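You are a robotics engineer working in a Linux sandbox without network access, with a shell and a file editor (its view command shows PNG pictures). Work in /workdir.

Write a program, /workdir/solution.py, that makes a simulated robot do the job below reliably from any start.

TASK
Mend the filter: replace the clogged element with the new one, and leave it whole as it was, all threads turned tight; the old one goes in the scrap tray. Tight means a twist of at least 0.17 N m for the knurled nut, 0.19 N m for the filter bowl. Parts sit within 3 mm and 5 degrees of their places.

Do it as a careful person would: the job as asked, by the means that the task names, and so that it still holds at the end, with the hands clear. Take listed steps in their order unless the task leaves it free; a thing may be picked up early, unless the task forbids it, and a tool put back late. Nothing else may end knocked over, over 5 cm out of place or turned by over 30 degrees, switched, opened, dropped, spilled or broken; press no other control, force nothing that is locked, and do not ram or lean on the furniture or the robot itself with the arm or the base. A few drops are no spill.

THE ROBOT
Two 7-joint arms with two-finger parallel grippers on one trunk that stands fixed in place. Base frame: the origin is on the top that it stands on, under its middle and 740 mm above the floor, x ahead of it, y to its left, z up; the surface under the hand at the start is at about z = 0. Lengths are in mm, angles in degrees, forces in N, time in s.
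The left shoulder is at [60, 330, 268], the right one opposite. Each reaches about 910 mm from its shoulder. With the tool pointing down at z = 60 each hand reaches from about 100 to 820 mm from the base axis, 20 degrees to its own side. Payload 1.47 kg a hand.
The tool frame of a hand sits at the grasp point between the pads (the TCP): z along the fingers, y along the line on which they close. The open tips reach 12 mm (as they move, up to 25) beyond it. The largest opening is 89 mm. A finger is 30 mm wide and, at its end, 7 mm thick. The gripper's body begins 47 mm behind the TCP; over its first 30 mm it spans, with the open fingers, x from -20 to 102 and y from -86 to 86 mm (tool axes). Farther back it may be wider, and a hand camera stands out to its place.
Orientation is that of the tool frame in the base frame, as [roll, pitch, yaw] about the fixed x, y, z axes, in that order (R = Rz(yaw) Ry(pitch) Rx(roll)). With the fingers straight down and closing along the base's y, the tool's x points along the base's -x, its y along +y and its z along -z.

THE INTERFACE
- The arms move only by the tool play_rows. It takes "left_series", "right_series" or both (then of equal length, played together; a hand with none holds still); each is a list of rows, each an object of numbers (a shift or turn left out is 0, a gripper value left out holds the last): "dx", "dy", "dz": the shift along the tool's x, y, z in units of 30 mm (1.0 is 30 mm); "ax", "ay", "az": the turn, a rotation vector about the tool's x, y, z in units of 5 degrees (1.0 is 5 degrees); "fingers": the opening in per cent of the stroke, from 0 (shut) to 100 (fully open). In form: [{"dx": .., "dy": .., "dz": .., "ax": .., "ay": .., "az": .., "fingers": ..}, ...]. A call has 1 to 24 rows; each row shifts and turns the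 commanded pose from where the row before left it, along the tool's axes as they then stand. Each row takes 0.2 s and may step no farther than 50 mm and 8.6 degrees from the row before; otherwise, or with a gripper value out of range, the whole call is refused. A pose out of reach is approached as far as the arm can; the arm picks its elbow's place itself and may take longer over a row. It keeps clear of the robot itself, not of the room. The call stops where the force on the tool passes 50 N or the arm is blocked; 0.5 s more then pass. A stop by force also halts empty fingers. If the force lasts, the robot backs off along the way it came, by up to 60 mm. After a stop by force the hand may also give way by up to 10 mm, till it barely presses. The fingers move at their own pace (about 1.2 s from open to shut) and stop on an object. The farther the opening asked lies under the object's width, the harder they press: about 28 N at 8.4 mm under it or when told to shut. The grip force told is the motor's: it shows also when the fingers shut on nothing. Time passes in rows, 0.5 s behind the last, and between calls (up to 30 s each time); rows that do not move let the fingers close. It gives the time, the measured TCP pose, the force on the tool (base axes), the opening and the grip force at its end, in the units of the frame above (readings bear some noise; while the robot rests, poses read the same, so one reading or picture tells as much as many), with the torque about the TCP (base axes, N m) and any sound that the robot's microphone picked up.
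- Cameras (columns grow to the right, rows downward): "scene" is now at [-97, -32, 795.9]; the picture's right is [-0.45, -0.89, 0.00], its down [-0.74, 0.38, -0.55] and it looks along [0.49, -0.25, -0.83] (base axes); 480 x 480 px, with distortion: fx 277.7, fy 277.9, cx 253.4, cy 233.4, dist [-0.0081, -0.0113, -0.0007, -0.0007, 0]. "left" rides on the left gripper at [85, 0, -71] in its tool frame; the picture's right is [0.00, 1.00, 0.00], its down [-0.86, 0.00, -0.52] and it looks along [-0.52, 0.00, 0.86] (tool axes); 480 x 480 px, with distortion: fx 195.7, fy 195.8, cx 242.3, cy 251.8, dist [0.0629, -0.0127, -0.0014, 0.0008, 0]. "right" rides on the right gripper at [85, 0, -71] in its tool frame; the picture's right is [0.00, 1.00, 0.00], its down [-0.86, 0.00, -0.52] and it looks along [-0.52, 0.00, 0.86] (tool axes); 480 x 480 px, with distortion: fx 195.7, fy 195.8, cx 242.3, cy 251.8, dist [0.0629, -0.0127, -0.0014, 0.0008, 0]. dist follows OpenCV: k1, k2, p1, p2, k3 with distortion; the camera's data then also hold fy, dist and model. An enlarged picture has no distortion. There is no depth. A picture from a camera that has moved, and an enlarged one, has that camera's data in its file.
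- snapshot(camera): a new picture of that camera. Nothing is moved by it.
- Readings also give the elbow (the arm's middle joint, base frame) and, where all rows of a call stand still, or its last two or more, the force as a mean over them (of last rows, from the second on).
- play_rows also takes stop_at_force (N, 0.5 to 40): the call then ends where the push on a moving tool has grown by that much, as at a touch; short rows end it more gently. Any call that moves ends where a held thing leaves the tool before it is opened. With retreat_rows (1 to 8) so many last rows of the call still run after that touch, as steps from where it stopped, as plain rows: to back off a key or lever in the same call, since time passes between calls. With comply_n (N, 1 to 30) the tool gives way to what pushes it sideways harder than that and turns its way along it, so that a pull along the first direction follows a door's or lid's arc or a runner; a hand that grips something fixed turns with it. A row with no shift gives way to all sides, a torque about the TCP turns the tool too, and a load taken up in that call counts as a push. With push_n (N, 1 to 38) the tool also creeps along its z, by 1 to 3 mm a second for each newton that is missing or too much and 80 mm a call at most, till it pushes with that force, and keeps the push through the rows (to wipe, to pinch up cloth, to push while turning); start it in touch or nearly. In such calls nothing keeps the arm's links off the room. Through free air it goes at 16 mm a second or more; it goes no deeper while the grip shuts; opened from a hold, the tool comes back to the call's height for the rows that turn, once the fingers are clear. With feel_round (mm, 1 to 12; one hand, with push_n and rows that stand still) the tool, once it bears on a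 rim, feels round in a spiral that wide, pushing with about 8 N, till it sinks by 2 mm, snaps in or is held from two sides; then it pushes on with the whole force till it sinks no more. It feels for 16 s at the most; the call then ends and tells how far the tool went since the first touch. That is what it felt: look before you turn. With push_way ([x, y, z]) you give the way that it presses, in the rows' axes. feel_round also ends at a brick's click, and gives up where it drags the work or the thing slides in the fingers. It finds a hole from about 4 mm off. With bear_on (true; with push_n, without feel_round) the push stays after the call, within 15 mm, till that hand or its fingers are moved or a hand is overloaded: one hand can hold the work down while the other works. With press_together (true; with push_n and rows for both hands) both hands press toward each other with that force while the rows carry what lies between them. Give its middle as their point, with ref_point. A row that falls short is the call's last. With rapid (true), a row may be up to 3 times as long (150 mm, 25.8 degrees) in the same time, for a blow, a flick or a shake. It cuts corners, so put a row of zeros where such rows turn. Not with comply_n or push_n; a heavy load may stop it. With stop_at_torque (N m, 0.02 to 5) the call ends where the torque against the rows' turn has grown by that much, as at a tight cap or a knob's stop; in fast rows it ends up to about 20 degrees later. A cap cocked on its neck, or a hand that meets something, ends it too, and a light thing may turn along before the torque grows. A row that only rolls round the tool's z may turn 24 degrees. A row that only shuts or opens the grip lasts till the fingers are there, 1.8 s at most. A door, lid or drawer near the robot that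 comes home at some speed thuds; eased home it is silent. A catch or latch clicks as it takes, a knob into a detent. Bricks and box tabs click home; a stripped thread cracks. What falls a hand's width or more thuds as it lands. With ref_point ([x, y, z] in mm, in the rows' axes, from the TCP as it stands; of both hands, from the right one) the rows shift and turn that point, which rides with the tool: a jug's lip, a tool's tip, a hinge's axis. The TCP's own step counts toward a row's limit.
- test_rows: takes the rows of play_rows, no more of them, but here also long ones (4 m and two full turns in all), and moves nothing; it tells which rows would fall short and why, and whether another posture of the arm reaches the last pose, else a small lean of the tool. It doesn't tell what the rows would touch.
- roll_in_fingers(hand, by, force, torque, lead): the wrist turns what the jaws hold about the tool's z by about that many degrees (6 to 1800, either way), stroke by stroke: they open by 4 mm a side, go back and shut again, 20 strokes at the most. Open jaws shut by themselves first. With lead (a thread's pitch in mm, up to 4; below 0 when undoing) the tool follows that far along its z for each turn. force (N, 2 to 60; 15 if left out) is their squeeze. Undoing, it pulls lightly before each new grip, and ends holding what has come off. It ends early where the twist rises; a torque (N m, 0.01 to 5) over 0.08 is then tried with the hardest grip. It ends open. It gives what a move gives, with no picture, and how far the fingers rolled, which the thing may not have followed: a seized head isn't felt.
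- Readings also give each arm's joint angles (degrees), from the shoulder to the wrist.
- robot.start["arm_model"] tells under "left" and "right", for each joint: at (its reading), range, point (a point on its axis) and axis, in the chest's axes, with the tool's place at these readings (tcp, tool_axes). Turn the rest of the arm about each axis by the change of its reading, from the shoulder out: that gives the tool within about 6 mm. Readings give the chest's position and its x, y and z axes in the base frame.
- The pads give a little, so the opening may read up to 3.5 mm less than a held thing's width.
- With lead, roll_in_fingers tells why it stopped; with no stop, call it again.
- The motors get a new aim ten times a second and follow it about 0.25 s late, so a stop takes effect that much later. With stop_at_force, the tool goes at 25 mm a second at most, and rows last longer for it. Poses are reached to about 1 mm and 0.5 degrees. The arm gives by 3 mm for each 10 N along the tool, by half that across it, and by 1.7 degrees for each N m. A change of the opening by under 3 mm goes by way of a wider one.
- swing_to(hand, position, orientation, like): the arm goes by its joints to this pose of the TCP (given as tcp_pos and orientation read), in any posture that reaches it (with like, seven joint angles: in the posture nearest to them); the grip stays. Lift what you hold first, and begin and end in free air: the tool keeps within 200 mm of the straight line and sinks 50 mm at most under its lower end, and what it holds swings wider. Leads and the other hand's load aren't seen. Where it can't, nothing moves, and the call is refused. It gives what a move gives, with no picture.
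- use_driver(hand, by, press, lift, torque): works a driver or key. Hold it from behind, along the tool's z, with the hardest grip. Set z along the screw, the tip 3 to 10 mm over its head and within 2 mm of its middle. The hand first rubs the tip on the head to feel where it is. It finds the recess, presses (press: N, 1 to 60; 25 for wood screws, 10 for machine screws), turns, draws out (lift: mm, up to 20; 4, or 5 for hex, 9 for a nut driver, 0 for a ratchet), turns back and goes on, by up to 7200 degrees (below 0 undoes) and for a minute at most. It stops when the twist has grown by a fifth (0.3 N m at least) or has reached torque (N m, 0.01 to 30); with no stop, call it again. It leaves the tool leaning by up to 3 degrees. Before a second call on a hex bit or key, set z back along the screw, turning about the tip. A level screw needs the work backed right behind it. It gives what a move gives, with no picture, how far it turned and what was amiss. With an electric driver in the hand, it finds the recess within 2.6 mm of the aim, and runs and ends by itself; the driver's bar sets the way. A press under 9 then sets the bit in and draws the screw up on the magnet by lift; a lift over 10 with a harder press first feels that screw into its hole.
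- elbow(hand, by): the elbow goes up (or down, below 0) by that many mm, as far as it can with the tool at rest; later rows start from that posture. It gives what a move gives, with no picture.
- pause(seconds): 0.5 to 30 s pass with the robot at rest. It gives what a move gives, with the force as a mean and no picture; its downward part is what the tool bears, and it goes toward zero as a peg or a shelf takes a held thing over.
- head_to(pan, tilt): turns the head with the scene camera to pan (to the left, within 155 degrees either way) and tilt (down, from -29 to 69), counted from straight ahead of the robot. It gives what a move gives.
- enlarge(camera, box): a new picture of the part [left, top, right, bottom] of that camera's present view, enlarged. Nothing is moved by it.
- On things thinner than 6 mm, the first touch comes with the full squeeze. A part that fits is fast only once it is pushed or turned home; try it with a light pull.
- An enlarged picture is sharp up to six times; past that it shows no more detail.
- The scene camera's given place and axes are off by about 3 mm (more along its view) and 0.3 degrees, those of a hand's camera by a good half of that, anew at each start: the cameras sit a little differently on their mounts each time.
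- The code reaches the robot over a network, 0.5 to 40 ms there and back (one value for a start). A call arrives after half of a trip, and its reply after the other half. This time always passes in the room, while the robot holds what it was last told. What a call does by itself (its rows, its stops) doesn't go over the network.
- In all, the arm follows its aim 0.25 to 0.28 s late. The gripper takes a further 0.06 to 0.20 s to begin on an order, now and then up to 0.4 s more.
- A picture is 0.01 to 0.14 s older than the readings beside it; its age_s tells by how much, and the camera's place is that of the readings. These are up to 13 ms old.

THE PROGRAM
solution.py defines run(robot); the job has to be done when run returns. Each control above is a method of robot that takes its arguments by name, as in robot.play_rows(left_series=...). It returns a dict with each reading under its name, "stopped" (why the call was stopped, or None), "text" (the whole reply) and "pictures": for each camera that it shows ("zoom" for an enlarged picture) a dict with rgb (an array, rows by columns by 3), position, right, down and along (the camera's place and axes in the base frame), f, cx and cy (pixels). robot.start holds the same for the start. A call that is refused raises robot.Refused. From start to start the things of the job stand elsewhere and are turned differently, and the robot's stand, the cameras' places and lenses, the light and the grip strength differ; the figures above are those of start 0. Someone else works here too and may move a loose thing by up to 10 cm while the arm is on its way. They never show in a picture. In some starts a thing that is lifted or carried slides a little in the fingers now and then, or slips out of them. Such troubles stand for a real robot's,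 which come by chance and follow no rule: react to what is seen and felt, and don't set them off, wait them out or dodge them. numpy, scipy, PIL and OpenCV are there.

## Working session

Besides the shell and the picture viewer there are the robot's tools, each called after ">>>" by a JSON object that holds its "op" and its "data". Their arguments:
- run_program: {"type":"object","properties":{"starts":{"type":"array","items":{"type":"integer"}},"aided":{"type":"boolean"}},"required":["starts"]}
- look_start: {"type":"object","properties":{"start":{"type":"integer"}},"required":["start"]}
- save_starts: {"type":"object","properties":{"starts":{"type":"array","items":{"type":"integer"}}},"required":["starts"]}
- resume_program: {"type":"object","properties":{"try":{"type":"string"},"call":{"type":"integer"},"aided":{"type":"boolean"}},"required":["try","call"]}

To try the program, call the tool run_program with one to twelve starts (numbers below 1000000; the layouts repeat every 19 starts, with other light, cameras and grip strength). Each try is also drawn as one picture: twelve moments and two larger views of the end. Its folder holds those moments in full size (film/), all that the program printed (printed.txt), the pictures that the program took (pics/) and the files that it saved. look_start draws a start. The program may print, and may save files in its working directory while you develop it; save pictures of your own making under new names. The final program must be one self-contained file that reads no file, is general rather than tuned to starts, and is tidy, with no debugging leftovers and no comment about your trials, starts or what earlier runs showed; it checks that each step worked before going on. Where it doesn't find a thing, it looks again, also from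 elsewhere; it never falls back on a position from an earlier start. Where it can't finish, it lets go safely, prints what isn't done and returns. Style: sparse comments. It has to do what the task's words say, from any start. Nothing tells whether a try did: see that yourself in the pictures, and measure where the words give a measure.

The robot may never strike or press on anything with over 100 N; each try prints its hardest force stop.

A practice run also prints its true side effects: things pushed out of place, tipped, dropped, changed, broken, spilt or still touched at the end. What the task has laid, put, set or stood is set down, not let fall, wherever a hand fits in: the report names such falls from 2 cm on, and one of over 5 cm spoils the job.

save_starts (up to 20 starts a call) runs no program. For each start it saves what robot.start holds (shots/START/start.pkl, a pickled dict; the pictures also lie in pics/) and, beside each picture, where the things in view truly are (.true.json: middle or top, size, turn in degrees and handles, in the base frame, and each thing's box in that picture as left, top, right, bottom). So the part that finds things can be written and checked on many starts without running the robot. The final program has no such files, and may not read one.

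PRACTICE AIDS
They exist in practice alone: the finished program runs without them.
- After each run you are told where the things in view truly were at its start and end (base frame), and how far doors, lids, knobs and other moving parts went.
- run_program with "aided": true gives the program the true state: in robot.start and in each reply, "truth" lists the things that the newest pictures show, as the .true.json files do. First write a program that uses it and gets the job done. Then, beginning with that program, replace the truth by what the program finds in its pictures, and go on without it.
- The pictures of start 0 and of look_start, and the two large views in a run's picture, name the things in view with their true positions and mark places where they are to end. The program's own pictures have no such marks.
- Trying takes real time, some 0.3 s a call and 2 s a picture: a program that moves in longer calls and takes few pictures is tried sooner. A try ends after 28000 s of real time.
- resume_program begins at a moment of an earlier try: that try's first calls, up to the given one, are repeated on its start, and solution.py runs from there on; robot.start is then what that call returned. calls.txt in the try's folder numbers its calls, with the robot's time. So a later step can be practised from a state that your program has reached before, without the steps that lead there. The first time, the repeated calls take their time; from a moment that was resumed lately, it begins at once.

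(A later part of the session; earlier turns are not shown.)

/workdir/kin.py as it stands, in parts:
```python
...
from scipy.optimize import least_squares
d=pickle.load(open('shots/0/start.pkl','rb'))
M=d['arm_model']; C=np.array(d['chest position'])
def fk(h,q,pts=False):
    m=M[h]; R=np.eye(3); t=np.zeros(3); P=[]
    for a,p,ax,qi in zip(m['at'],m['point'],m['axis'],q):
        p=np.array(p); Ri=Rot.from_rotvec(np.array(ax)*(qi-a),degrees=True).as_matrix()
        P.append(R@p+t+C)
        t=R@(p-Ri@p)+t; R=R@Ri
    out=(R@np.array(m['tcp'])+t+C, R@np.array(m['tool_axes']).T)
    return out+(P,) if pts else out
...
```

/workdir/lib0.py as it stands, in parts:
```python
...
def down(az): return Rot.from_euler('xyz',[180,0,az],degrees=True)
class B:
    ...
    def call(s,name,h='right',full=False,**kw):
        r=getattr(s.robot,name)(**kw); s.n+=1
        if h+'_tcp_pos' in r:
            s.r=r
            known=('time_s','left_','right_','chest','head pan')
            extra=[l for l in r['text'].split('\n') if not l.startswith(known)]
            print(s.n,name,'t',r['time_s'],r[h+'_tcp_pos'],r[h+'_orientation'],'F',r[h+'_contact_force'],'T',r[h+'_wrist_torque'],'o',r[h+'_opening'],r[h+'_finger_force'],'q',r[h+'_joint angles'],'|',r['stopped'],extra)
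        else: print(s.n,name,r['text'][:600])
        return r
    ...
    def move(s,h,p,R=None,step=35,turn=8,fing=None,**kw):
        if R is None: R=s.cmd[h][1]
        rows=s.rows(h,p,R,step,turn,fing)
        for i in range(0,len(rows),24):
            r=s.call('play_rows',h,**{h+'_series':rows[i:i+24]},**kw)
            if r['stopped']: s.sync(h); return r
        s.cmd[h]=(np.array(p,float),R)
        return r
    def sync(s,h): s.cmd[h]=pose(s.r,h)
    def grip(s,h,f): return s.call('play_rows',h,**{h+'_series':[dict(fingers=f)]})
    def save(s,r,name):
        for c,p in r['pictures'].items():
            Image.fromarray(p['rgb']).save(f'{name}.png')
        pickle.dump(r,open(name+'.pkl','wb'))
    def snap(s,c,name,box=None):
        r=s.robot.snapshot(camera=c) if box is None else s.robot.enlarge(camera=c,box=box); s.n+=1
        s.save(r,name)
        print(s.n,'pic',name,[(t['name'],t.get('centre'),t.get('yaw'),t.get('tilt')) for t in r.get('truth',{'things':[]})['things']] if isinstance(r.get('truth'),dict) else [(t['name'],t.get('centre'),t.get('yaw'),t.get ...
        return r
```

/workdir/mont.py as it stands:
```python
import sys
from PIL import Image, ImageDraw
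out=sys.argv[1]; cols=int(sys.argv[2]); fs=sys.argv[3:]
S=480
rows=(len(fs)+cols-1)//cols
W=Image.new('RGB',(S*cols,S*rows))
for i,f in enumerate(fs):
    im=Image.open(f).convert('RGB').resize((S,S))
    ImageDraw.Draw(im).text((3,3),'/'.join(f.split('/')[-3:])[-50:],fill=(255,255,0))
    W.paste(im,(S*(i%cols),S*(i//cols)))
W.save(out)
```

```bash
cd /workdir/runs/004_start0; grep -v ' pic ' printed.txt | head -11 | cut -c1-230; python3 ../../mont.py ../../pics/m.png 3 z90.png z0.png zm90.png pre.png gripped.png rolled.png
```

```text
1 play_rows t 2.0 [348.8, 200.3, 392.9] [-179.8, 0.0, -180.0] F [-0.1, 0.9, -0.5] T [-0.05, -0.03, 0.0] o 88.6 0.0 q [31.7, -29.7, -5.2, 117.3, -2.5, 92.2, -153.0] | None ["left joints allow a turn about the tool's z of: [100.0, -
2 play_rows t 4.9 [335.4, -329.7, 330.1] [180.0, -0.1, -90.1] F [0.2, 1.3, 0.1] T [-0.03, 0.03, 0.01] o 88.8 0.1 q [-18.0, -41.2, 12.3, 134.3, 7.9, 86.3, 80.8] | None ["right joints allow a turn about the tool's z of: [180.0, -360
3 play_rows t 7.8 [335.1, -204.6, 249.8] [179.8, 0.0, 0.4] F [0.2, 0.6, 0.3] T [0.01, 0.0, 0.0] o 88.8 0.1 q [11.2, -34.9, 11.1, 143.9, 6.5, 70.7, 17.8] | None ["right joints allow a turn about the tool's z of: [190.0, -280.0]"]
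4 pause t 9.4 [335.2, -204.9, 250.0] [179.9, 0.0, 0.2] F [0.6, 0.0, 0.3] T [-0.01, -0.01, 0.0] o 88.8 0.0 q [11.2, -35.0, 11.0, 144.0, 6.6, 70.7, 17.9] | None []
5 play_rows t 12.3 [335.1, -205.3, 169.6] [-179.7, 0.1, 89.8] F [0.3, 0.7, -0.6] T [-0.02, 0.0, 0.02] o 88.8 0.1 q [29.9, -29.5, -5.4, 154.3, -3.2, 55.5, -62.8] | None ["right joints allow a turn about the tool's z of: [280.0, -16
6 pause t 13.8 [335.1, -205.3, 169.9] [-179.8, 0.1, 89.7] F [1.0, -0.1, -0.1] T [-0.02, -0.01, -0.01] o 88.8 0.0 q [29.9, -29.6, -5.4, 154.3, -3.2, 55.5, -62.7] | None []
7 pause t 15.3 [335.1, -205.3, 169.9] [-179.8, 0.1, 89.7] F [0.2, -1.0, 0.6] T [0.01, 0.01, 0.05] o 88.8 0.0 q [29.9, -29.6, -5.4, 154.3, -3.2, 55.5, -62.7] | None []
9 play_rows t 18.4 [335.5, -204.6, 169.6] [179.9, 0.2, -0.1] F [0.7, -0.2, 0.6] T [0.04, -0.03, 0.0] o 88.8 0.1 q [12.4, -29.9, 11.7, 154.1, 7.1, 55.7, 18.7] | None ["right joints allow a turn about the tool's z of: [190.0, -250.0
10 pause t 20.0 [335.4, -204.6, 169.6] [179.9, 0.2, 0.1] F [-0.6, -0.6, 0.1] T [0.01, -0.01, -0.03] o 88.8 0.1 q [12.5, -29.9, 11.7, 154.1, 7.1, 55.7, 18.6] | None []
12 play_rows t 23.1 [335.3, -205.0, 169.8] [179.9, 0.0, -90.1] F [0.3, -0.9, -0.3] T [0.02, -0.04, -0.01] o 88.8 0.0 q [-5.4, -33.4, 28.7, 153.8, 18.3, 57.8, 99.3] | None ["right joints allow a turn about the tool's z of: [100.0, 
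13 pause t 24.6 [335.3, -204.9, 169.8] [179.9, 0.0, -90.1] F [-0.1, -0.1, -0.9] T [0.01, -0.02, 0.02] o 88.8 0.1 q [-5.4, -33.5, 28.7, 153.8, 18.3, 57.7, 99.3] | None []
```

View /workdir/pics/m.png

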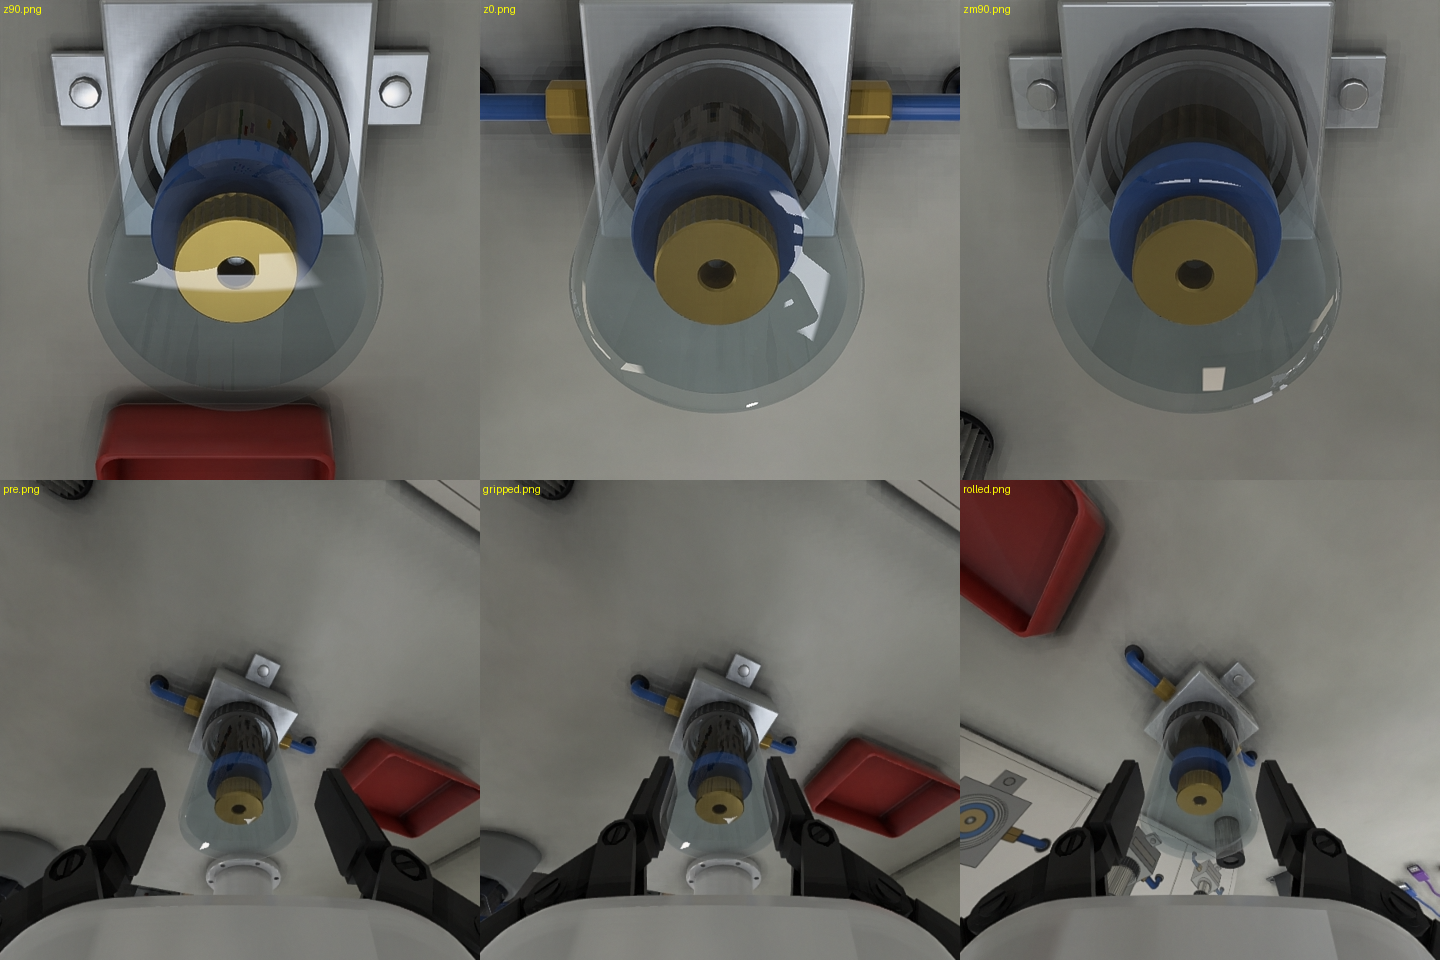

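```bash
cd /workdir; cat > exp.py <<'E'
def run(robot):
    b=B(robot); h='right'
    r=b.call('roll_in_fingers',hand=h,by=-1080,force=30,lead=-2)
    b.snap(h,'rolled')
    b.sync(h)
    if r['right_finger_force']<3:
        r=b.call('roll_in_fingers',hand=h,by=-1080,force=30,lead=-2)
        b.snap(h,'rolled2')
        b.sync(h)
    b.call('pause',seconds=1)
E
cat lib0.py exp.py > solution.py
```

```text
(no output)
```

>>> {"op": "resume_program", "data": {"try": "runs/004_start0", "call": 22, "aided": true}}

```text
start 0: the program ran to its end; ended at 128 s after 3 calls; force stops 0; side effects: filter bowl is still touched; picture: runs/005_start0/film.png
truly, at the start (base frame, mm): new element middle [438.0, -54.0, 25.0], turned 176.0 degrees; blue end disc middle [335.0, -205.0, 89.0], turned -90.0 degrees; knurled nut middle [335.0, -205.0, 101.0], turned -90.0 degrees; filter bowl middle [335.0, -205.0, 77.0], turned -90.0 degrees; clogged element middle [335.0, -205.0, 59.0], turned -90.0 degrees; scrap tray top [325.0, -395.0, 4.0], turned -90.0 degrees; scrap tray middle [325.0, -395.0, 15.0], turned -90.0 degrees; leaflet middle [596.0, -171.0, 133.0], turned -88.0 degrees; yellow plug middle [367.0, 199.0, 6.0], turned -180.0 degrees
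truly, at the end (base frame, mm): new element middle [438.0, -54.0, 25.0], turned 176.0 degrees; blue end disc middle [335.0, -205.0, 89.0], turned -90.0 degrees; knurled nut middle [335.0, -205.0, 101.0], turned -90.0 degrees; filter bowl middle [335.0, -205.0, 88.0], turned -69.0 degrees; clogged element middle [335.0, -205.0, 59.0], turned -90.0 degrees; scrap tray top [325.0, -395.0, 4.0], turned -90.0 degrees; scrap tray middle [325.0, -395.0, 15.0], turned -90.0 degrees; leaflet middle [596.0, -171.0, 133.0], turned -88.0 degrees; yellow plug middle [367.0, 199.0, 6.0], turned -180.0 degrees; purple plug middle [296.0, 251.0, 7.0], turned -180.0 degrees; blue plug middle [331.0, 299.0, 7.0], turned -180.0 degrees; red plug middle [262.0, 281.0, 6.0], turned 180.0 degrees; green plug middle [227.0, 221.0, 6.0], turned 180.0 degrees
1 roll_in_fingers t 126.7 [335.6, -204.5, 115.3] [180.0, 0.1, -135.8] F [0.2, 0.9, 0.1] T [0.0, -0.01, -0.01] o 55.6 27.2 q [74.2, -34.8, -52.1, 157.5, -35.3, 51.1, -172.7] | it has come off its thread and is still held ['fingers rolled: -180.0', 'strokes: 2', 'stopped: it has come off its thread and is still held']
2 pic rolled [('new element', [438.0, -54.0, 25.0], 176.0, 0), ('blue end disc', [335.0, -205.0, 89.0], -90.0, 0), ('knurled nut', [335.0, -205.0, 101.0], -90.0, 0), ('filter bowl', [335.0, -205.0, 88.0], -69.0, 0), ('clogged element', [335.0, -205.0, 59.0], -90.0, 0)]
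3 pause t 128.4 [335.5, -204.5, 115.3] [180.0, 0.1, -135.8] F [0.0, 1.0, -0.9] T [0.02, -0.01, 0.04] o 55.6 27.5 q [74.2, -34.8, -52.1, 157.6, -35.3, 51.1, -172.7] | None []
```

```bash
cd /workdir; cat > exp.py <<'E'
def run(robot):
    b=B(robot); h='right'
    F=np.array([335,-205.])
    b.move(h,[*F,200],step=15)
    b.snap(h,'lifted')
    b.move(h,[*F,200],down(0))
    b.move(h,[300,-80,200],down(45))
    b.move(h,[300,-80,80],down(45))
    b.move(h,[300,-80,65],step=2,stop_at_force=4)
    b.sync(h)
    b.snap(h,'bowl_down')
    b.grip(h,100)
    b.move(h,[300,-80,170])
    b.snap(h,'bowl_left')
    b.move(h,[*F,170],down(24))
    b.snap(h,'nut_z',[182,190,302,310])
    b.move(h,[*F,120],down(24),step=20,fing=50)
    b.call('pause',seconds=1)
    b.grip(h,0)
    b.snap(h,'nut_grip')
    for i in range(4):
        r=b.call('roll_in_fingers',hand=h,by=-1800,force=30,lead=-1.25)
        b.snap(h,f'nut_rolled{i}')
        if r['stopped']: break
    b.sync(h)
    b.call('pause',seconds=1)
E
cat lib0.py exp.py > solution.py
```

```text
(no output)
```

>>> {"op": "resume_program", "data": {"try": "runs/005_start0", "call": 25, "aided": true}}

```text
start 0: the program ran to its end; ended at 163 s after 19 calls; force stops 1, the hardest at 64 N; side effects: filter bowl is still touched; pressed on wally- with the arm or base; picture: runs/006_start0/film.png
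truly, at the start (base frame, mm): new element middle [438.0, -54.0, 25.0], turned 176.0 degrees; blue end disc middle [335.0, -205.0, 89.0], turned -90.0 degrees; knurled nut middle [335.0, -205.0, 101.0], turned -90.0 degrees; filter bowl middle [335.0, -205.0, 77.0], turned -90.0 degrees; clogged element middle [335.0, -205.0, 59.0], turned -90.0 degrees; scrap tray top [325.0, -395.0, 4.0], turned -90.0 degrees; scrap tray middle [325.0, -395.0, 15.0], turned -90.0 degrees; leaflet middle [596.0, -171.0, 133.0], turned -88.0 degrees; yellow plug middle [367.0, 199.0, 6.0], turned -180.0 degrees
truly, at the end (base frame, mm): new element middle [438.0, -54.0, 25.0], turned 176.0 degrees; blue end disc middle [335.0, -204.0, 89.0], turned -90.0 degrees; knurled nut middle [335.0, -205.0, 101.0], turned -90.0 degrees; filter bowl middle [335.0, -205.0, 83.0], turned 122.0 degrees; clogged element middle [336.0, -205.0, 59.0], turned -91.0 degrees; scrap tray top [325.0, -395.0, 4.0], turned -90.0 degrees; leaflet middle [596.0, -171.0, 133.0], turned -88.0 degrees; scrap tray middle [325.0, -395.0, 15.0], turned -90.0 degrees; yellow plug middle [367.0, 199.0, 6.0], turned -180.0 degrees; purple plug middle [296.0, 251.0, 7.0], turned -180.0 degrees; blue plug middle [331.0, 299.0, 7.0], turned -180.0 degrees; red plug middle [262.0, 281.0, 6.0], turned 180.0 degrees; green plug middle [227.0, 221.0, 6.0], turned 180.0 degrees
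oints allow a turn about the tool's z of: [360.0, -10.0]", 'the right forearm leant on something, up to 89 N', 'hardest press of base, trunk or arm so far: 149 N', 'stops so far: 7, the hardest at 64 N', 'stopped in row 3 (right hand): the arm was blocked (forearm on something outside); the commanded pose is now the measured one']
14 pause t 158.7 [341.0, -163.7, 135.5] [-176.7, -1.8, -115.3] F [7.6, 1.4, 2.7] T [-0.05, -0.15, 0.18] o 45.6 3.5 q [97.6, -42.9, -62.3, 150.2, -47.0, 63.4, -175.6] | None ['hardest press of base, trunk or arm so far: 149 N', 'stops so far: 7, the hardest at 64 N']
15 play_rows t 159.4 [344.8, -161.8, 137.9] [-176.0, -1.0, -114.8] F [11.7, -1.3, -1.3] T [-0.06, -0.41, 0.21] o 18.8 5.9 q [97.3, -43.0, -62.0, 150.2, -47.6, 62.8, -175.7] | stopped in row 1 (right hand): the arm was blocked (forearm on something outside); the commanded pose is now the measured one ["right joints allow a turn about the tool's z of: [360.0, -10.0]", 'the right forearm leant on something, up to 67 N', 'hardest press of base, trunk or arm so far: 149 N', 'stops so far: 8, the hardest at 64 N', 'stopped in row 1 (right hand): the arm was blocked (forearm on something outside); the commanded pose is now the measured one']
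16 pic nut_grip [('new element', [438.0, -54.0, 25.0], 176.0, 0), ('blue end disc', [335.0, -204.0, 89.0], -90.0, 0), ('knurled nut', [335.0, -205.0, 101.0], -90.0, 0), ('filter bowl', [335.0, -205.0, 83.0], 122.0, 0), ('clogged element', [336.0, -205.0, 59.0], -91.0, 0)]
17 roll_in_fingers t 161.6 [341.5, -161.7, 136.4] [-176.6, -1.5, -115.3] F [0.6, 1.1, 0.4] T [0.04, 0.0, -0.03] o 0.0 15.0 q [97.6, -42.8, -62.2, 150.2, -47.0, 63.0, -175.4] | the jaws are shut, and hold nothing ['the right forearm leant on something, up to 17 N', 'hardest press of base, trunk or arm so far: 149 N', 'stops so far: 8, the hardest at 64 N', 'fingers rolled: 0.0', 'strokes: 0', 'stopped: the jaws are shut, and hold nothing']
18 pic nut_rolled0 [('new element', [438.0, -54.0, 25.0], 176.0, 0), ('blue end disc', [335.0, -204.0, 89.0], -90.0, 0), ('knurled nut', [335.0, -205.0, 101.0], -90.0, 0), ('filter bowl', [335.0, -205.0, 83.0], 122.0, 0), ('clogged element', [336.0, -205.0, 59.0], -91.0, 0)]
19 pause t 163.3 [341.5, -161.7, 136.4] [-176.6, -1.5, -115.3] F [0.9, 1.4, -0.6] T [0.03, 0.0, 0.02] o 0.0 15.6 q [97.6, -42.8, -62.2, 150.2, -47.0, 63.0, -175.4] | None ['hardest press of base, trunk or arm so far: 149 N', 'stops so far: 8, the hardest at 64 N']
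```

```bash
cd /workdir/runs/006_start0; cat calls.txt | tail -30 | head -14; grep -v ' pic ' printed.txt | head -8 | cut -c1-650; cat ../005_start0/calls.txt | tail -5
```

```text
15 28.3 s play_rows
16 29.6 s play_rows
17 31.1 s pause
18 31.2 s snapshot
19 33.4 s play_rows
20 34.9 s pause
21 34.9 s snapshot
22 109.0 s roll_in_fingers
23 140.9 s roll_in_fingers
24 140.9 s snapshot
25 142.6 s pause
26 144.6 s play_rows
27 144.6 s snapshot
28 147.4 s play_rows
1 play_rows t 144.6 [337.1, -207.2, 123.4] [-179.7, 0.4, -136.1] F [0.2, 0.9, 0.1] T [0.0, -0.01, -0.01] o 56.1 27.3 q [72.2, -35.7, -49.9, 157.3, -34.6, 52.4, -173.2] | stopped in row 2 (right hand): the arm was blocked (forearm on something outside); the commanded pose is now the measured one ["right joints allow a turn about the tool's z of: [360.0, -20.0]", 'the right forearm leant on something, up to 103 N', 'hardest press of base, trunk or arm so far: 96 N', 'stops so far: 1', 'stopped in row 2 (right hand): the arm was blocked (forearm on something outside); the commanded pose is now the measured one']
3 play_rows t 147.4 [338.9, -198.5, 126.2] [-178.7, 0.1, -131.9] F [-0.9, -0.8, -0.3] T [-0.01, 0.05, -0.01] o 56.1 27.8 q [76.8, -36.0, -52.1, 155.9, -36.7, 53.8, -173.8] | stopped in row 2 (right hand): the arm was blocked (forearm on something outside); the commanded pose is now the measured one ["right joints allow a turn about the tool's z of: [360.0, -20.0]", 'the right forearm leant on something, up to 150 N', 'hardest press of base, trunk or arm so far: 149 N', 'stops so far: 2', 'stopped in row 2 (right hand): the arm was blocked (forearm on something outside); the commanded pose is now the measured one']
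4 play_rows t 149.0 [338.9, -197.7, 126.2] [-178.5, -0.5, -128.4] F [-2.0, -3.8, -0.6] T [-0.13, 0.05, 0.02] o 56.1 27.1 q [80.3, -37.7, -54.7, 155.2, -39.1, 55.9, -174.9] | stopped in row 2 (right hand): the arm was blocked (forearm on something outside); the commanded pose is now the measured one ["right joints allow a turn about the tool's z of: [360.0, -20.0]", 'the right forearm leant on something, up to 58 N', 'hardest press of base, trunk or arm so far: 149 N', 'stops so far: 3', 'stopped in row 2 (right hand): the arm was blocked (forearm on something outside); the commanded pose is now the measured one']
5 play_rows t 150.7 [340.5, -197.4, 124.1] [-178.0, -1.1, -127.8] F [-1.7, -3.5, -0.1] T [-0.22, 0.08, -0.03] o 55.4 26.6 q [81.9, -37.4, -55.9, 154.8, -40.2, 56.3, -174.6] | stopped in row 2 (right hand): the arm was blocked (forearm on something outside); the commanded pose is now the measured one ["right joints allow a turn about the tool's z of: [360.0, -20.0]", 'the right forearm leant on something, up to 105 N', 'hardest press of base, trunk or arm so far: 149 N', 'stops so far: 4', 'stopped in row 2 (right hand): the arm was blocked (forearm on something outside); the commanded pose is now the measured one']
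6 play_rows t 151.4 [339.0, -195.9, 122.9] [-177.8, -1.5, -128.0] F [-1.4, -1.1, -1.0] T [-0.03, 0.02, -0.03] o 55.4 26.9 q [82.2, -36.8, -55.7, 154.7, -39.9, 56.1, -174.1] | stopped in row 1 (right hand): the force on the tool changed by as much as was asked; the commanded pose now lies on the row's line, as far along as the tool got ["right joints allow a turn about the tool's z of: [360.0, -20.0]", 'hardest press of base, trunk or arm so far: 149 N', 'stops so far: 4', "stopped in row 1 (right hand): the force on the tool changed by as much as was asked; the commanded pose now lies on the row's line, as far along as the tool got"]
8 play_rows t 152.9 [339.5, -195.1, 123.0] [-178.0, -0.9, -128.0] F [0.3, -0.4, -0.3] T [0.03, -0.01, 0.02] o 88.7 0.1 q [82.0, -37.0, -55.8, 154.9, -40.0, 55.7, -174.1] | None ["right joints allow a turn about the tool's z of: [360.0, -20.0]", 'hardest press of base, trunk or arm so far: 149 N', 'stops so far: 4']
9 play_rows t 154.0 [336.0, -170.4, 132.2] [-177.8, -1.6, -129.0] F [1.2, 0.5, 0.1] T [-0.05, -0.03, 0.07] o 88.7 1.6 q [88.9, -36.5, -56.7, 152.0, -39.0, 58.2, -169.0] | stopped in row 3 (right hand): the force on the tool passed its limit at 64 N (the readings are from after the stop); the commanded pose is now the measured one ["right joints allow a turn about the tool's z of: [360.0, -20.0]", 'hardest press of base, trunk or arm so far: 149 N', 'stops so far: 5, the hardest at 64 N', 'stopped in row 3 (right hand): the force on the tool passed its limit at 64 N (the readings are from after the stop); the commanded pose is now the measured
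11 play_rows t 156.0 [336.0, -160.8, 133.7] [-177.7, -1.9, -121.1] F [-0.2, 1.0, -1.3] T [-0.01, 0.02, -0.03] o 88.3 0.0 q [95.0, -39.2, -60.3, 150.7, -42.5, 60.6, -172.6] | stopped in row 3 (right hand): the arm was blocked (forearm on something outside); the commanded pose is now the measured one ["right joints allow a turn about the tool's z of: [360.0, -20.0]", 'the right forearm leant on something, up to 49 N', 'hardest press of base, trunk or arm so far: 149 N', 'stops so far: 6, the hardest at 64 N', 'stopped in row 3 (right hand): the arm was blocked (forearm on something outside); the commanded pose is now the measured one']
21 34.9 s snapshot
22 109.0 s roll_in_fingers
23 126.7 s roll_in_fingers
24 126.7 s snapshot
25 128.4 s pause
```

View /workdir/runs/006_start0/film.png

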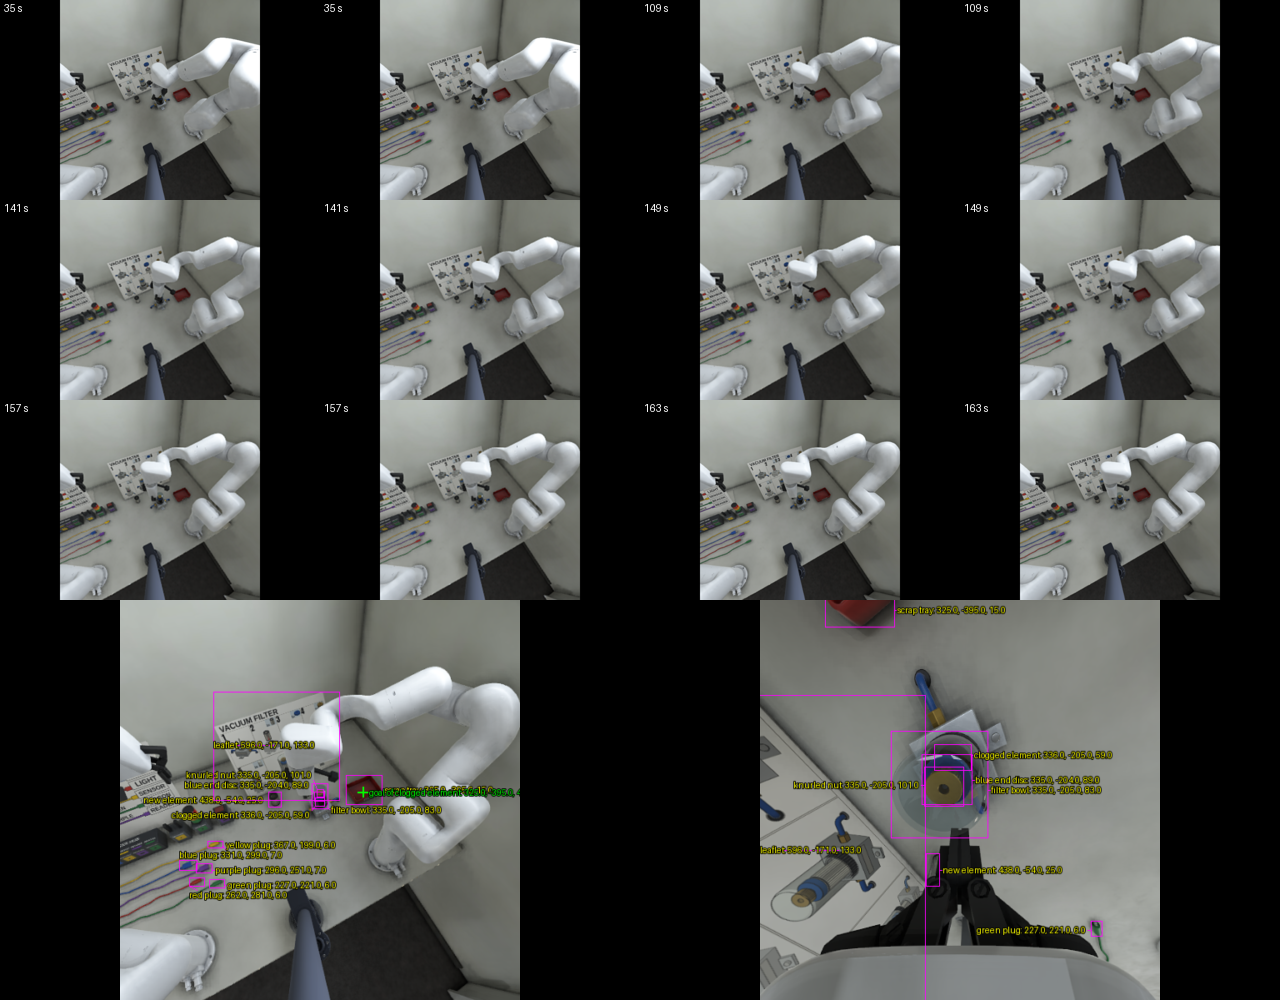

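```bash
cd /workdir; cat > cam.py <<'E'
import numpy as np, cv2
def ray(p,uv):
    uv=np.atleast_2d(np.array(uv,float))
    K=np.array([[p['f'],0,p['cx']],[0,p.get('fy',p['f']),p['cy']],[0,0,1]])
    n=cv2.undistortPoints(uv[:,None],K,np.array(p.get('dist',np.zeros(5)),float))[:,0]
    return n[:,:1]*np.array(p['right'])+n[:,1:]*np.array(p['down'])+np.array(p['along'])
def onz(p,uv,z):
    d=ray(p,uv); c=np.array(p['position']); return c+d*((z-c[2])/d[:,2:])
def proj(p,X):
    X=np.atleast_2d(X)-np.array(p['position'])
    z=X@np.array(p['along']); x=X@np.array(p['right'])/z; y=X@np.array(p['down'])/z
    k1,k2,p1,p2,k3=p.get('dist',np.zeros(5)); r2=x*x+y*y; g=1+k1*r2+k2*r2*r2
    xd=x*g+2*p1*x*y+p2*(r2+2*x*x); yd=y*g+p1*(r2+2*y*y)+2*p2*x*y
    return np.c_[p['f']*xd+p['cx'],p.get('fy',p['f'])*yd+p['cy']]
E
python3 -c "
from kin import *; from cam import *
np.set_printoptions(precision=0,suppress=True)
p=d['pictures']['right']
print(onz(p,[[160,0],[181,150],[203,308],[265,310]],0))
for q in ([72.2,-35.7,-49.9,157.3,-34.6,52.4,-173.2],[70.1,-31.7,-48.7,158.6,-31.8,48.1,-175.7],[97.6,-42.9,-62.3,150.2,-47.0,63.4,-175.6],[17.0,-21.3,8.0,160.4,4.3,40.6,-2.6]):
    print(np.array(fk('right',q,True)[2])[[2,3,4]].tolist())
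import pickle
for s in range(19):
    e=pickle.load(open(f'shots/{s}/start.pkl','rb')); print(s,e['right_joint angles'],e['right_elbow'],e['left_joint angles'])
from PIL import Image
W=Image.new('RGB',(480*3,480*2))
for i,(s,c) in enumerate([(11,'right'),(12,'right'),(18,'right'),(11,'left'),(12,'left'),(18,'left')]):
    W.paste(Image.open(f'shots/{s}/pics/000_{c}.png'),(480*(i%3),480*(i//3)))
W.save('pics/m.png')
"
```

```text
[[  83. -582.    0.]
 [ 277. -585.    0.]
 [ 743. -590.    0.]
 [ 753. -382.    0.]]
[[7.575191457689806, -492.6742665265416, 505.8649187753459], [54.234110037013345, -478.87016846550904, 525.5527879777114], [286.2631390741723, -266.1826076343822, 369.8166613025594]]
[[7.438981933089076, -474.6477287415363, 517.2122271521192], [54.58615276854385, -460.42280928764694, 535.3785682460986], [283.59119898796473, -263.2195409166089, 356.50774963718914]]
[[86.21679705858821, -527.6109948104082, 482.55888922580345], [129.965024134781, -503.79471319105704, 499.1147751132344], [304.5001911483356, -221.3274768594633, 384.76030045333226]]
[[-41.89134660171403, -360.9626762407349, 540.9096736413803], [2.3232708910657833, -339.89362783850027, 559.787777343592], [263.58713293028774, -232.72442321554652, 351.0219612413532]]
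0 [-48.4, -34.7, 14.6, 119.3, 8.3, 94.4, 144.4] [-15.7, -227.7, 539.8] [38.8, 0.3, 6.6, 89.3, 0.0, 90.3, -134.6]
1 [-59.5, -62.9, 23.6, 142.3, 21.1, 97.9, 134.8] [-42.1, -114.8, 443.5] [39.8, 8.1, 12.6, 91.6, -1.8, 80.5, -127.4]
2 [-58.8, -45.1, 21.6, 130.0, 15.2, 92.9, 137.6] [-13.1, -171.0, 511.1] [28.8, 11.0, 13.5, 82.3, -2.6, 87.0, -137.8]
3 [-52.6, -41.5, 16.1, 122.8, 10.7, 97.5, 141.0] [-23.7, -194.6, 518.2] [39.8, 1.9, 6.9, 88.4, -0.2, 89.7, -133.3]
4 [-56.7, -44.2, 22.5, 138.4, 15.5, 83.8, 138.1] [-18.0, -179.2, 512.2] [49.3, -5.8, 4.2, 95.1, 0.4, 90.8, -126.5]
5 [-61.1, -57.6, 18.8, 129.1, 16.5, 106.4, 134.0] [-32.0, -127.4, 465.6] [47.1, 6.5, 3.6, 93.9, -0.4, 79.6, -129.2]
6 [-58.8, -31.3, 21.7, 119.6, 11.1, 89.8, 139.9] [21.4, -226.1, 540.6] [33.8, -6.9, 18.4, 98.9, 2.2, 87.6, -127.9]
7 [-67.1, -63.3, 30.6, 136.6, 27.7, 101.7, 133.9] [-6.4, -97.9, 442.1] [51.8, -2.3, 3.9, 90.3, 0.1, 92.0, -124.4]
8 [-66.1, -65.4, 33.9, 142.0, 30.8, 97.9, 134.2] [-14.0, -91.0, 427.1] [32.3, 12.7, 11.3, 86.9, -2.5, 80.6, -136.2]
9 [-59.7, -38.0, 22.5, 129.5, 13.6, 86.4, 137.5] [4.8, -195.8, 526.9] [40.9, -5.0, 12.5, 93.1, 1.1, 91.7, -126.6]
10 [-59.7, -33.0, 33.2, 128.7, 17.6, 80.2, 146.0] [24.5, -208.4, 535.8] [39.9, 3.2, 7.6, 86.2, -0.4, 90.6, -132.5]
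11 [-60.2, -60.4, 23.5, 136.6, 20.7, 100.9, 136.0] [-34.0, -119.8, 455.2] [31.1, 9.4, 9.8, 88.5, -1.6, 82.2, -139.0]
12 [-47.7, -32.2, 24.8, 125.0, 13.1, 84.9, 152.4] [0.9, -232.1, 539.7] [45.2, 5.7, 5.0, 93.5, -0.5, 80.9, -129.8]
13 [-59.6, -59.5, 24.0, 135.5, 20.9, 100.9, 137.3] [-39.3, -125.7, 456.1] [50.6, -4.9, 3.7, 95.2, 0.3, 89.8, -125.7]
14 [-57.2, -60.5, 19.2, 137.8, 16.9, 100.8, 135.7] [-49.9, -127.7, 454.5] [43.4, 1.8, 3.7, 92.6, -0.1, 85.6, -132.9]
15 [-52.3, -41.0, 19.1, 124.4, 12.4, 94.9, 143.4] [-21.5, -195.8, 521.7] [31.6, 11.2, 10.3, 80.8, -2.0, 88.1, -138.2]
16 [-60.2, -24.6, 30.1, 107.7, 12.1, 93.9, 148.4] [41.4, -246.7, 554.6] [51.9, -4.3, 2.5, 92.6, 0.2, 91.7, -125.6]
17 [-94.7, -56.9, 43.2, 119.0, 36.6, 105.6, 123.7] [114.2, -108.4, 458.0] [41.0, 9.3, 11.9, 83.6, -1.9, 87.3, -127.2]
18 [-53.1, -39.6, 20.5, 120.9, 13.0, 96.7, 144.5] [-12.6, -203.0, 525.1] [51.3, -2.6, 4.9, 96.2, 0.2, 86.4, -123.8]
```

View /workdir/pics/m.png

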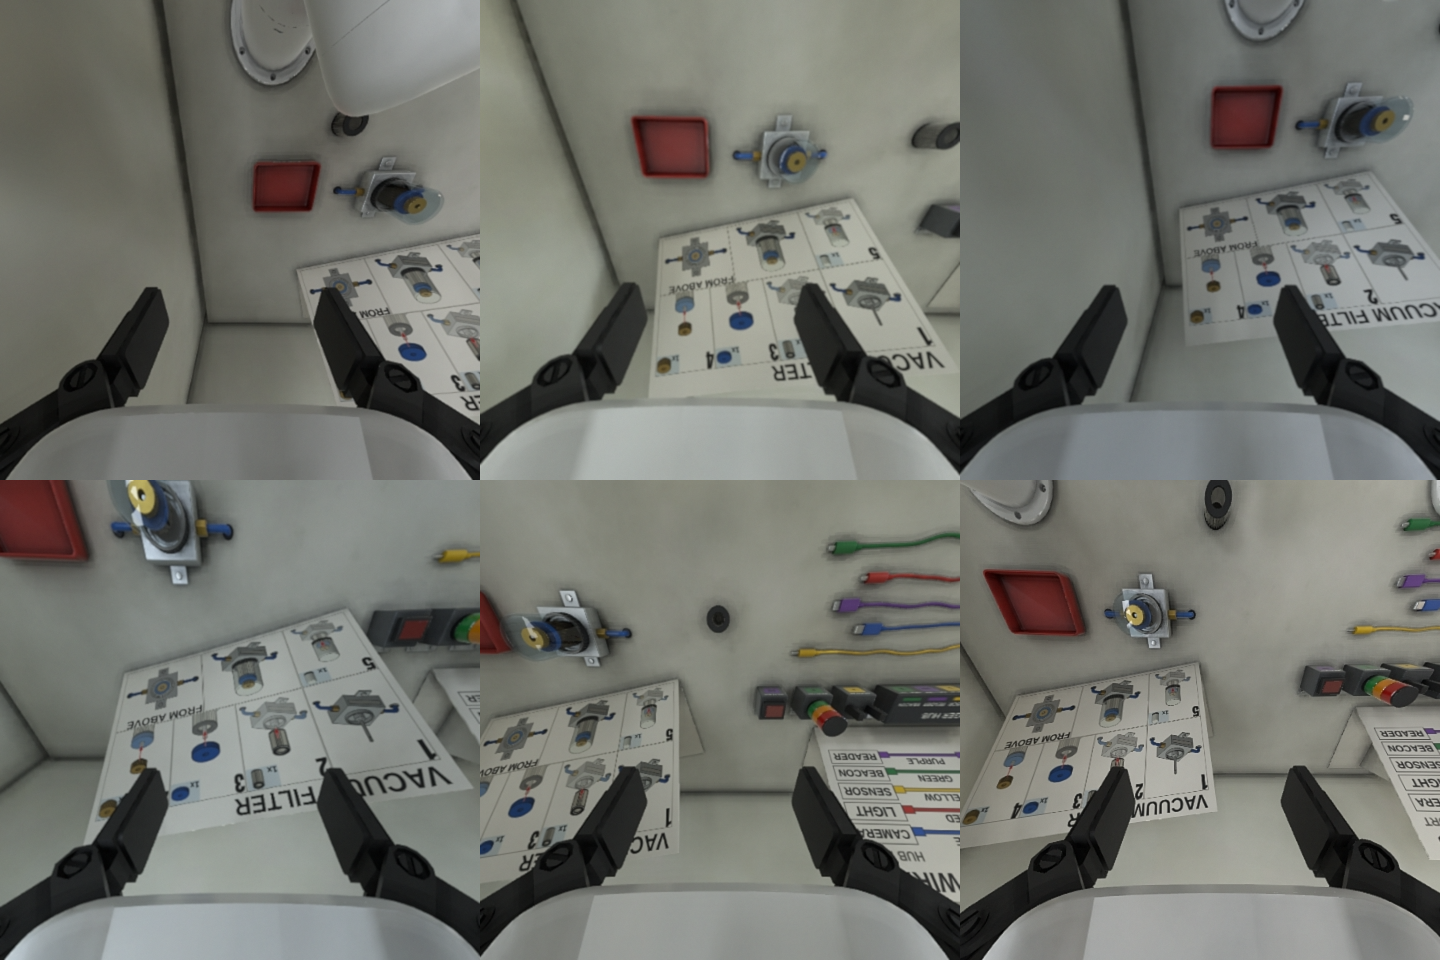

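```bash
cd /workdir; cat >> lib0.py <<'E'

from scipy.optimize import least_squares
M0=MODEL
def fk(h,q):
    m=M0[h]; R=np.eye(3); t=np.zeros(3)
    for a,p,ax,qi in zip(m['at'],m['point'],m['axis'],q):
        p=np.array(p); Ri=Rot.from_rotvec(np.array(ax)*(qi-a),degrees=True).as_matrix()
        t=R@(p-Ri@p)+t; R=R@Ri
    return R@np.array(m['tcp'])+t+[0,0,268], R@np.array(m['tool_axes']).T
def ik(h,p,yaw,j3=0):
    sh=np.array([60,330 if h=='left' else -330]); az=np.degrees(np.arctan2(p[1]-sh[1],p[0]-sh[0]))
    s=-1 if h=='left' else 1
    Rt=down(yaw).as_matrix()
    def f(x):
        a,R=fk(h,[x[0],x[1],j3,*x[2:]]); return np.r_[a-p,100*Rot.from_matrix(R@Rt.T).as_rotvec()]
    x=least_squares(f,[s*az-j3,-20,130,0,60,s*(az-yaw)]).x
    return [float(v) for v in (x[0],x[1],j3,*x[2:])]
def swing(b,h,p,yaw,j3):
    q=ik(h,np.array(p,float),yaw,j3); print('like',np.round(q))
    b.call('swing_to',h,hand=h,position=[float(v) for v in p],orientation=[180,0,float(yaw)],like=q)
    b.cmd[h]=(np.array(p,float),down(yaw))
def roll(b,h,deg,step=24,**kw):
    n=int(np.ceil(abs(deg)/step))
    r=b.call('play_rows',h,**{h+'_series':[dict(az=deg/n/5)]*n},**kw)
    p,R=b.cmd[h]; b.cmd[h]=(p,R*Rot.from_euler('z',deg,degrees=True))
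    if r['stopped']: b.sync(h)
    return r
E
python3 - <<'E'
import pickle
m=pickle.load(open('shots/0/start.pkl','rb'))['arm_model']
s=open('lib0.py').read().replace('M0=MODEL','M0='+repr(m))
s=s.replace("'|',r['stopped'],extra)","'el',r[h+'_elbow'],'|',(r['stopped'] or '')[:100],[e[:100] for e in extra if 'allow a turn' not in e and not e.startswith('stopped')])")
s=s.replace("if 'plug' not in t['name'] and 'leaf' not in t['name'] and 'tray' not in t['name']","if 'plug' not in t['name'] and 'leaf' not in t['name'] and 'tray' not in t['name']").replace("(t['name'],t.get('centre')","(t['name'][:3],t.get('centre')")
open('lib0.py','w').write(s)
E
cat > exp.py <<'E'
def run(robot):
    b=B(robot); h='right'
    F=np.array([335,-205.])
    b.move('left',[350,200,393])
    swing(b,h,[*F,280],24,25)
    b.move(h,[*F,170],down(-50))
    b.move(h,[*F,105],step=20,fing=80)
    b.call('pause',seconds=1)
    b.grip(h,0)
    for i in range(8): roll(b,h,-3)
    roll(b,h,-126)
    z=105
    for i in range(9):
        r=b.move(h,[*F,z+5],step=2.5,stop_at_force=6)
        if not r['stopped']: break
        b.move(h,[*F,z+0.8]); z+=0.83
        b.grip(h,75)
        roll(b,h,150)
        b.grip(h,0)
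        roll(b,h,-150)
    b.snap(h,'off')
E
cat lib0.py exp.py > solution.py
```

```text
(no output)
```

>>> {"op": "run_program", "data": {"starts": [0], "aided": true}}

```text
start 0: the program ran to its end; ended at 83 s after 59 calls; force stops 0; side effects: filter bowl is still touched; picture: runs/007_start0/film.png
truly, at the start (base frame, mm): new element middle [438.0, -54.0, 25.0], turned 176.0 degrees; blue end disc middle [335.0, -205.0, 89.0], turned -90.0 degrees; knurled nut middle [335.0, -205.0, 101.0], turned -90.0 degrees; filter bowl middle [335.0, -205.0, 77.0], turned -90.0 degrees; clogged element middle [335.0, -205.0, 59.0], turned -90.0 degrees; scrap tray top [325.0, -395.0, 4.0], turned -90.0 degrees; scrap tray middle [325.0, -395.0, 15.0], turned -90.0 degrees; leaflet middle [596.0, -171.0, 133.0], turned -88.0 degrees; yellow plug middle [367.0, 199.0, 6.0], turned -180.0 degrees
truly, at the end (base frame, mm): new element middle [438.0, -54.0, 25.0], turned 176.0 degrees; blue end disc middle [335.0, -205.0, 89.0], turned -90.0 degrees; knurled nut middle [335.0, -205.0, 101.0], turned -90.0 degrees; filter bowl middle [335.0, -205.0, 88.0], turned 30.0 degrees; clogged element middle [335.0, -205.0, 59.0], turned -90.0 degrees; scrap tray top [325.0, -395.0, 4.0], turned -90.0 degrees; scrap tray middle [325.0, -395.0, 15.0], turned -90.0 degrees; leaflet middle [596.0, -171.0, 133.0], turned -88.0 degrees; yellow plug middle [367.0, 199.0, 6.0], turned -180.0 degrees; purple plug middle [296.0, 251.0, 7.0], turned -180.0 degrees; blue plug middle [331.0, 299.0, 7.0], turned -180.0 degrees; red plug middle [262.0, 281.0, 6.0], turned 180.0 degrees; green plug middle [227.0, 221.0, 6.0], turned 180.0 degrees
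.1, 42.8, -83.4] el [-10.4, -321.3, 555.7] |  []
48 play_rows t 67.5 [335.0, -205.1, 110.3] [-180.0, 0.0, 100.2] F [0.2, 0.2, -0.1] T [0.05, 0.01, -0.02] o 66.4 0.1 q [7.8, -23.0, 17.8, 159.7, 10.1, 42.8, -83.4] el [-10.4, -321.3, 555.7] |  []
49 play_rows t 69.5 [335.4, -204.8, 109.7] [179.8, 0.1, -50.3] F [0.3, 0.7, 0.5] T [0.0, 0.03, 0.0] o 66.4 0.1 q [-18.2, -29.1, 45.2, 158.4, 28.3, 46.9, 53.2] el [-33.0, -259.1, 540.7] |  []
50 play_rows t 71.1 [335.0, -205.1, 109.8] [179.7, 0.0, -50.1] F [0.8, 0.5, 0.5] T [-0.25, 0.15, 0.05] o 55.3 27.1 q [-18.1, -29.2, 45.2, 158.4, 28.2, 47.0, 53.1] el [-33.1, -257.7, 544.2] |  []
51 play_rows t 73.0 [335.0, -204.8, 110.5] [179.8, 0.1, 100.0] F [-3.0, -1.5, 2.4] T [0.01, -0.45, 0.03] o 55.3 27.3 q [8.6, -23.0, 17.1, 159.9, 9.6, 42.4, -82.7] el [-10.9, -325.1, 558.7] |  []
52 play_rows t 74.1 [335.0, -204.8, 110.5] [179.7, 0.1, 99.9] F [-0.7, -0.3, 0.6] T [0.06, -0.11, -0.04] o 55.3 27.0 q [8.6, -23.1, 17.1, 159.9, 9.7, 42.4, -82.6] el [-10.9, -325.1, 558.7] | stopped in row 3 (right hand): the force on the tool changed by as much as was asked; the commanded  []
53 play_rows t 74.8 [335.0, -204.9, 110.5] [179.7, 0.0, 99.9] F [0.4, 0.7, 1.0] T [-0.02, 0.0, 0.06] o 55.3 27.6 q [8.6, -23.1, 17.1, 160.0, 9.7, 42.4, -82.6] el [-10.9, -325.1, 558.7] |  []
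54 play_rows t 76.3 [334.9, -205.0, 110.4] [179.9, -0.1, 99.9] F [0.0, 0.3, 1.0] T [-0.02, 0.0, -0.02] o 66.2 0.1 q [8.6, -23.0, 16.9, 159.9, 9.8, 42.5, -82.8] el [-10.9, -325.1, 558.7] |  []
55 play_rows t 78.2 [335.9, -204.9, 110.6] [-179.8, 0.1, -50.2] F [0.6, -0.4, 0.0] T [0.02, 0.01, -0.03] o 66.2 0.1 q [-17.4, -29.4, 44.4, 158.6, 28.3, 46.8, 53.1] el [-32.0, -258.9, 542.2] |  []
56 play_rows t 80.1 [335.2, -205.1, 110.9] [180.0, 0.1, -50.1] F [0.0, 0.1, 0.5] T [0.02, -0.03, 0.0] o 55.2 26.6 q [-17.4, -29.4, 44.3, 158.6, 28.1, 47.0, 53.1] el [-32.0, -258.9, 542.2] |  []
57 play_rows t 82.0 [335.2, -205.0, 111.2] [179.9, 0.0, 99.9] F [0.4, 0.3, -0.7] T [0.0, 0.02, 0.01] o 55.2 27.4 q [10.3, -22.9, 15.2, 159.8, 8.6, 42.6, -81.9] el [-10.6, -325.5, 556.2] |  []
58 play_rows t 83.1 [334.8, -205.0, 115.5] [179.8, 0.1, 99.9] F [-0.5, -0.1, -1.0] T [0.03, 0.01, 0.0] o 55.2 27.0 q [10.3, -23.7, 15.1, 159.5, 8.6, 43.6, -81.9] el [-13.2, -329.1, 556.0] |  []
59 pic off [('new', [438.0, -54.0, 25.0], 176.0, 0), ('blu', [335.0, -205.0, 89.0], -90.0, 0), ('knu', [335.0, -205.0, 101.0], -90.0, 0), ('fil', [335.0, -205.0, 88.0], 30.0, 0), ('clo', [335.0, -205.0, 59.0], -90.0, 0)]
```

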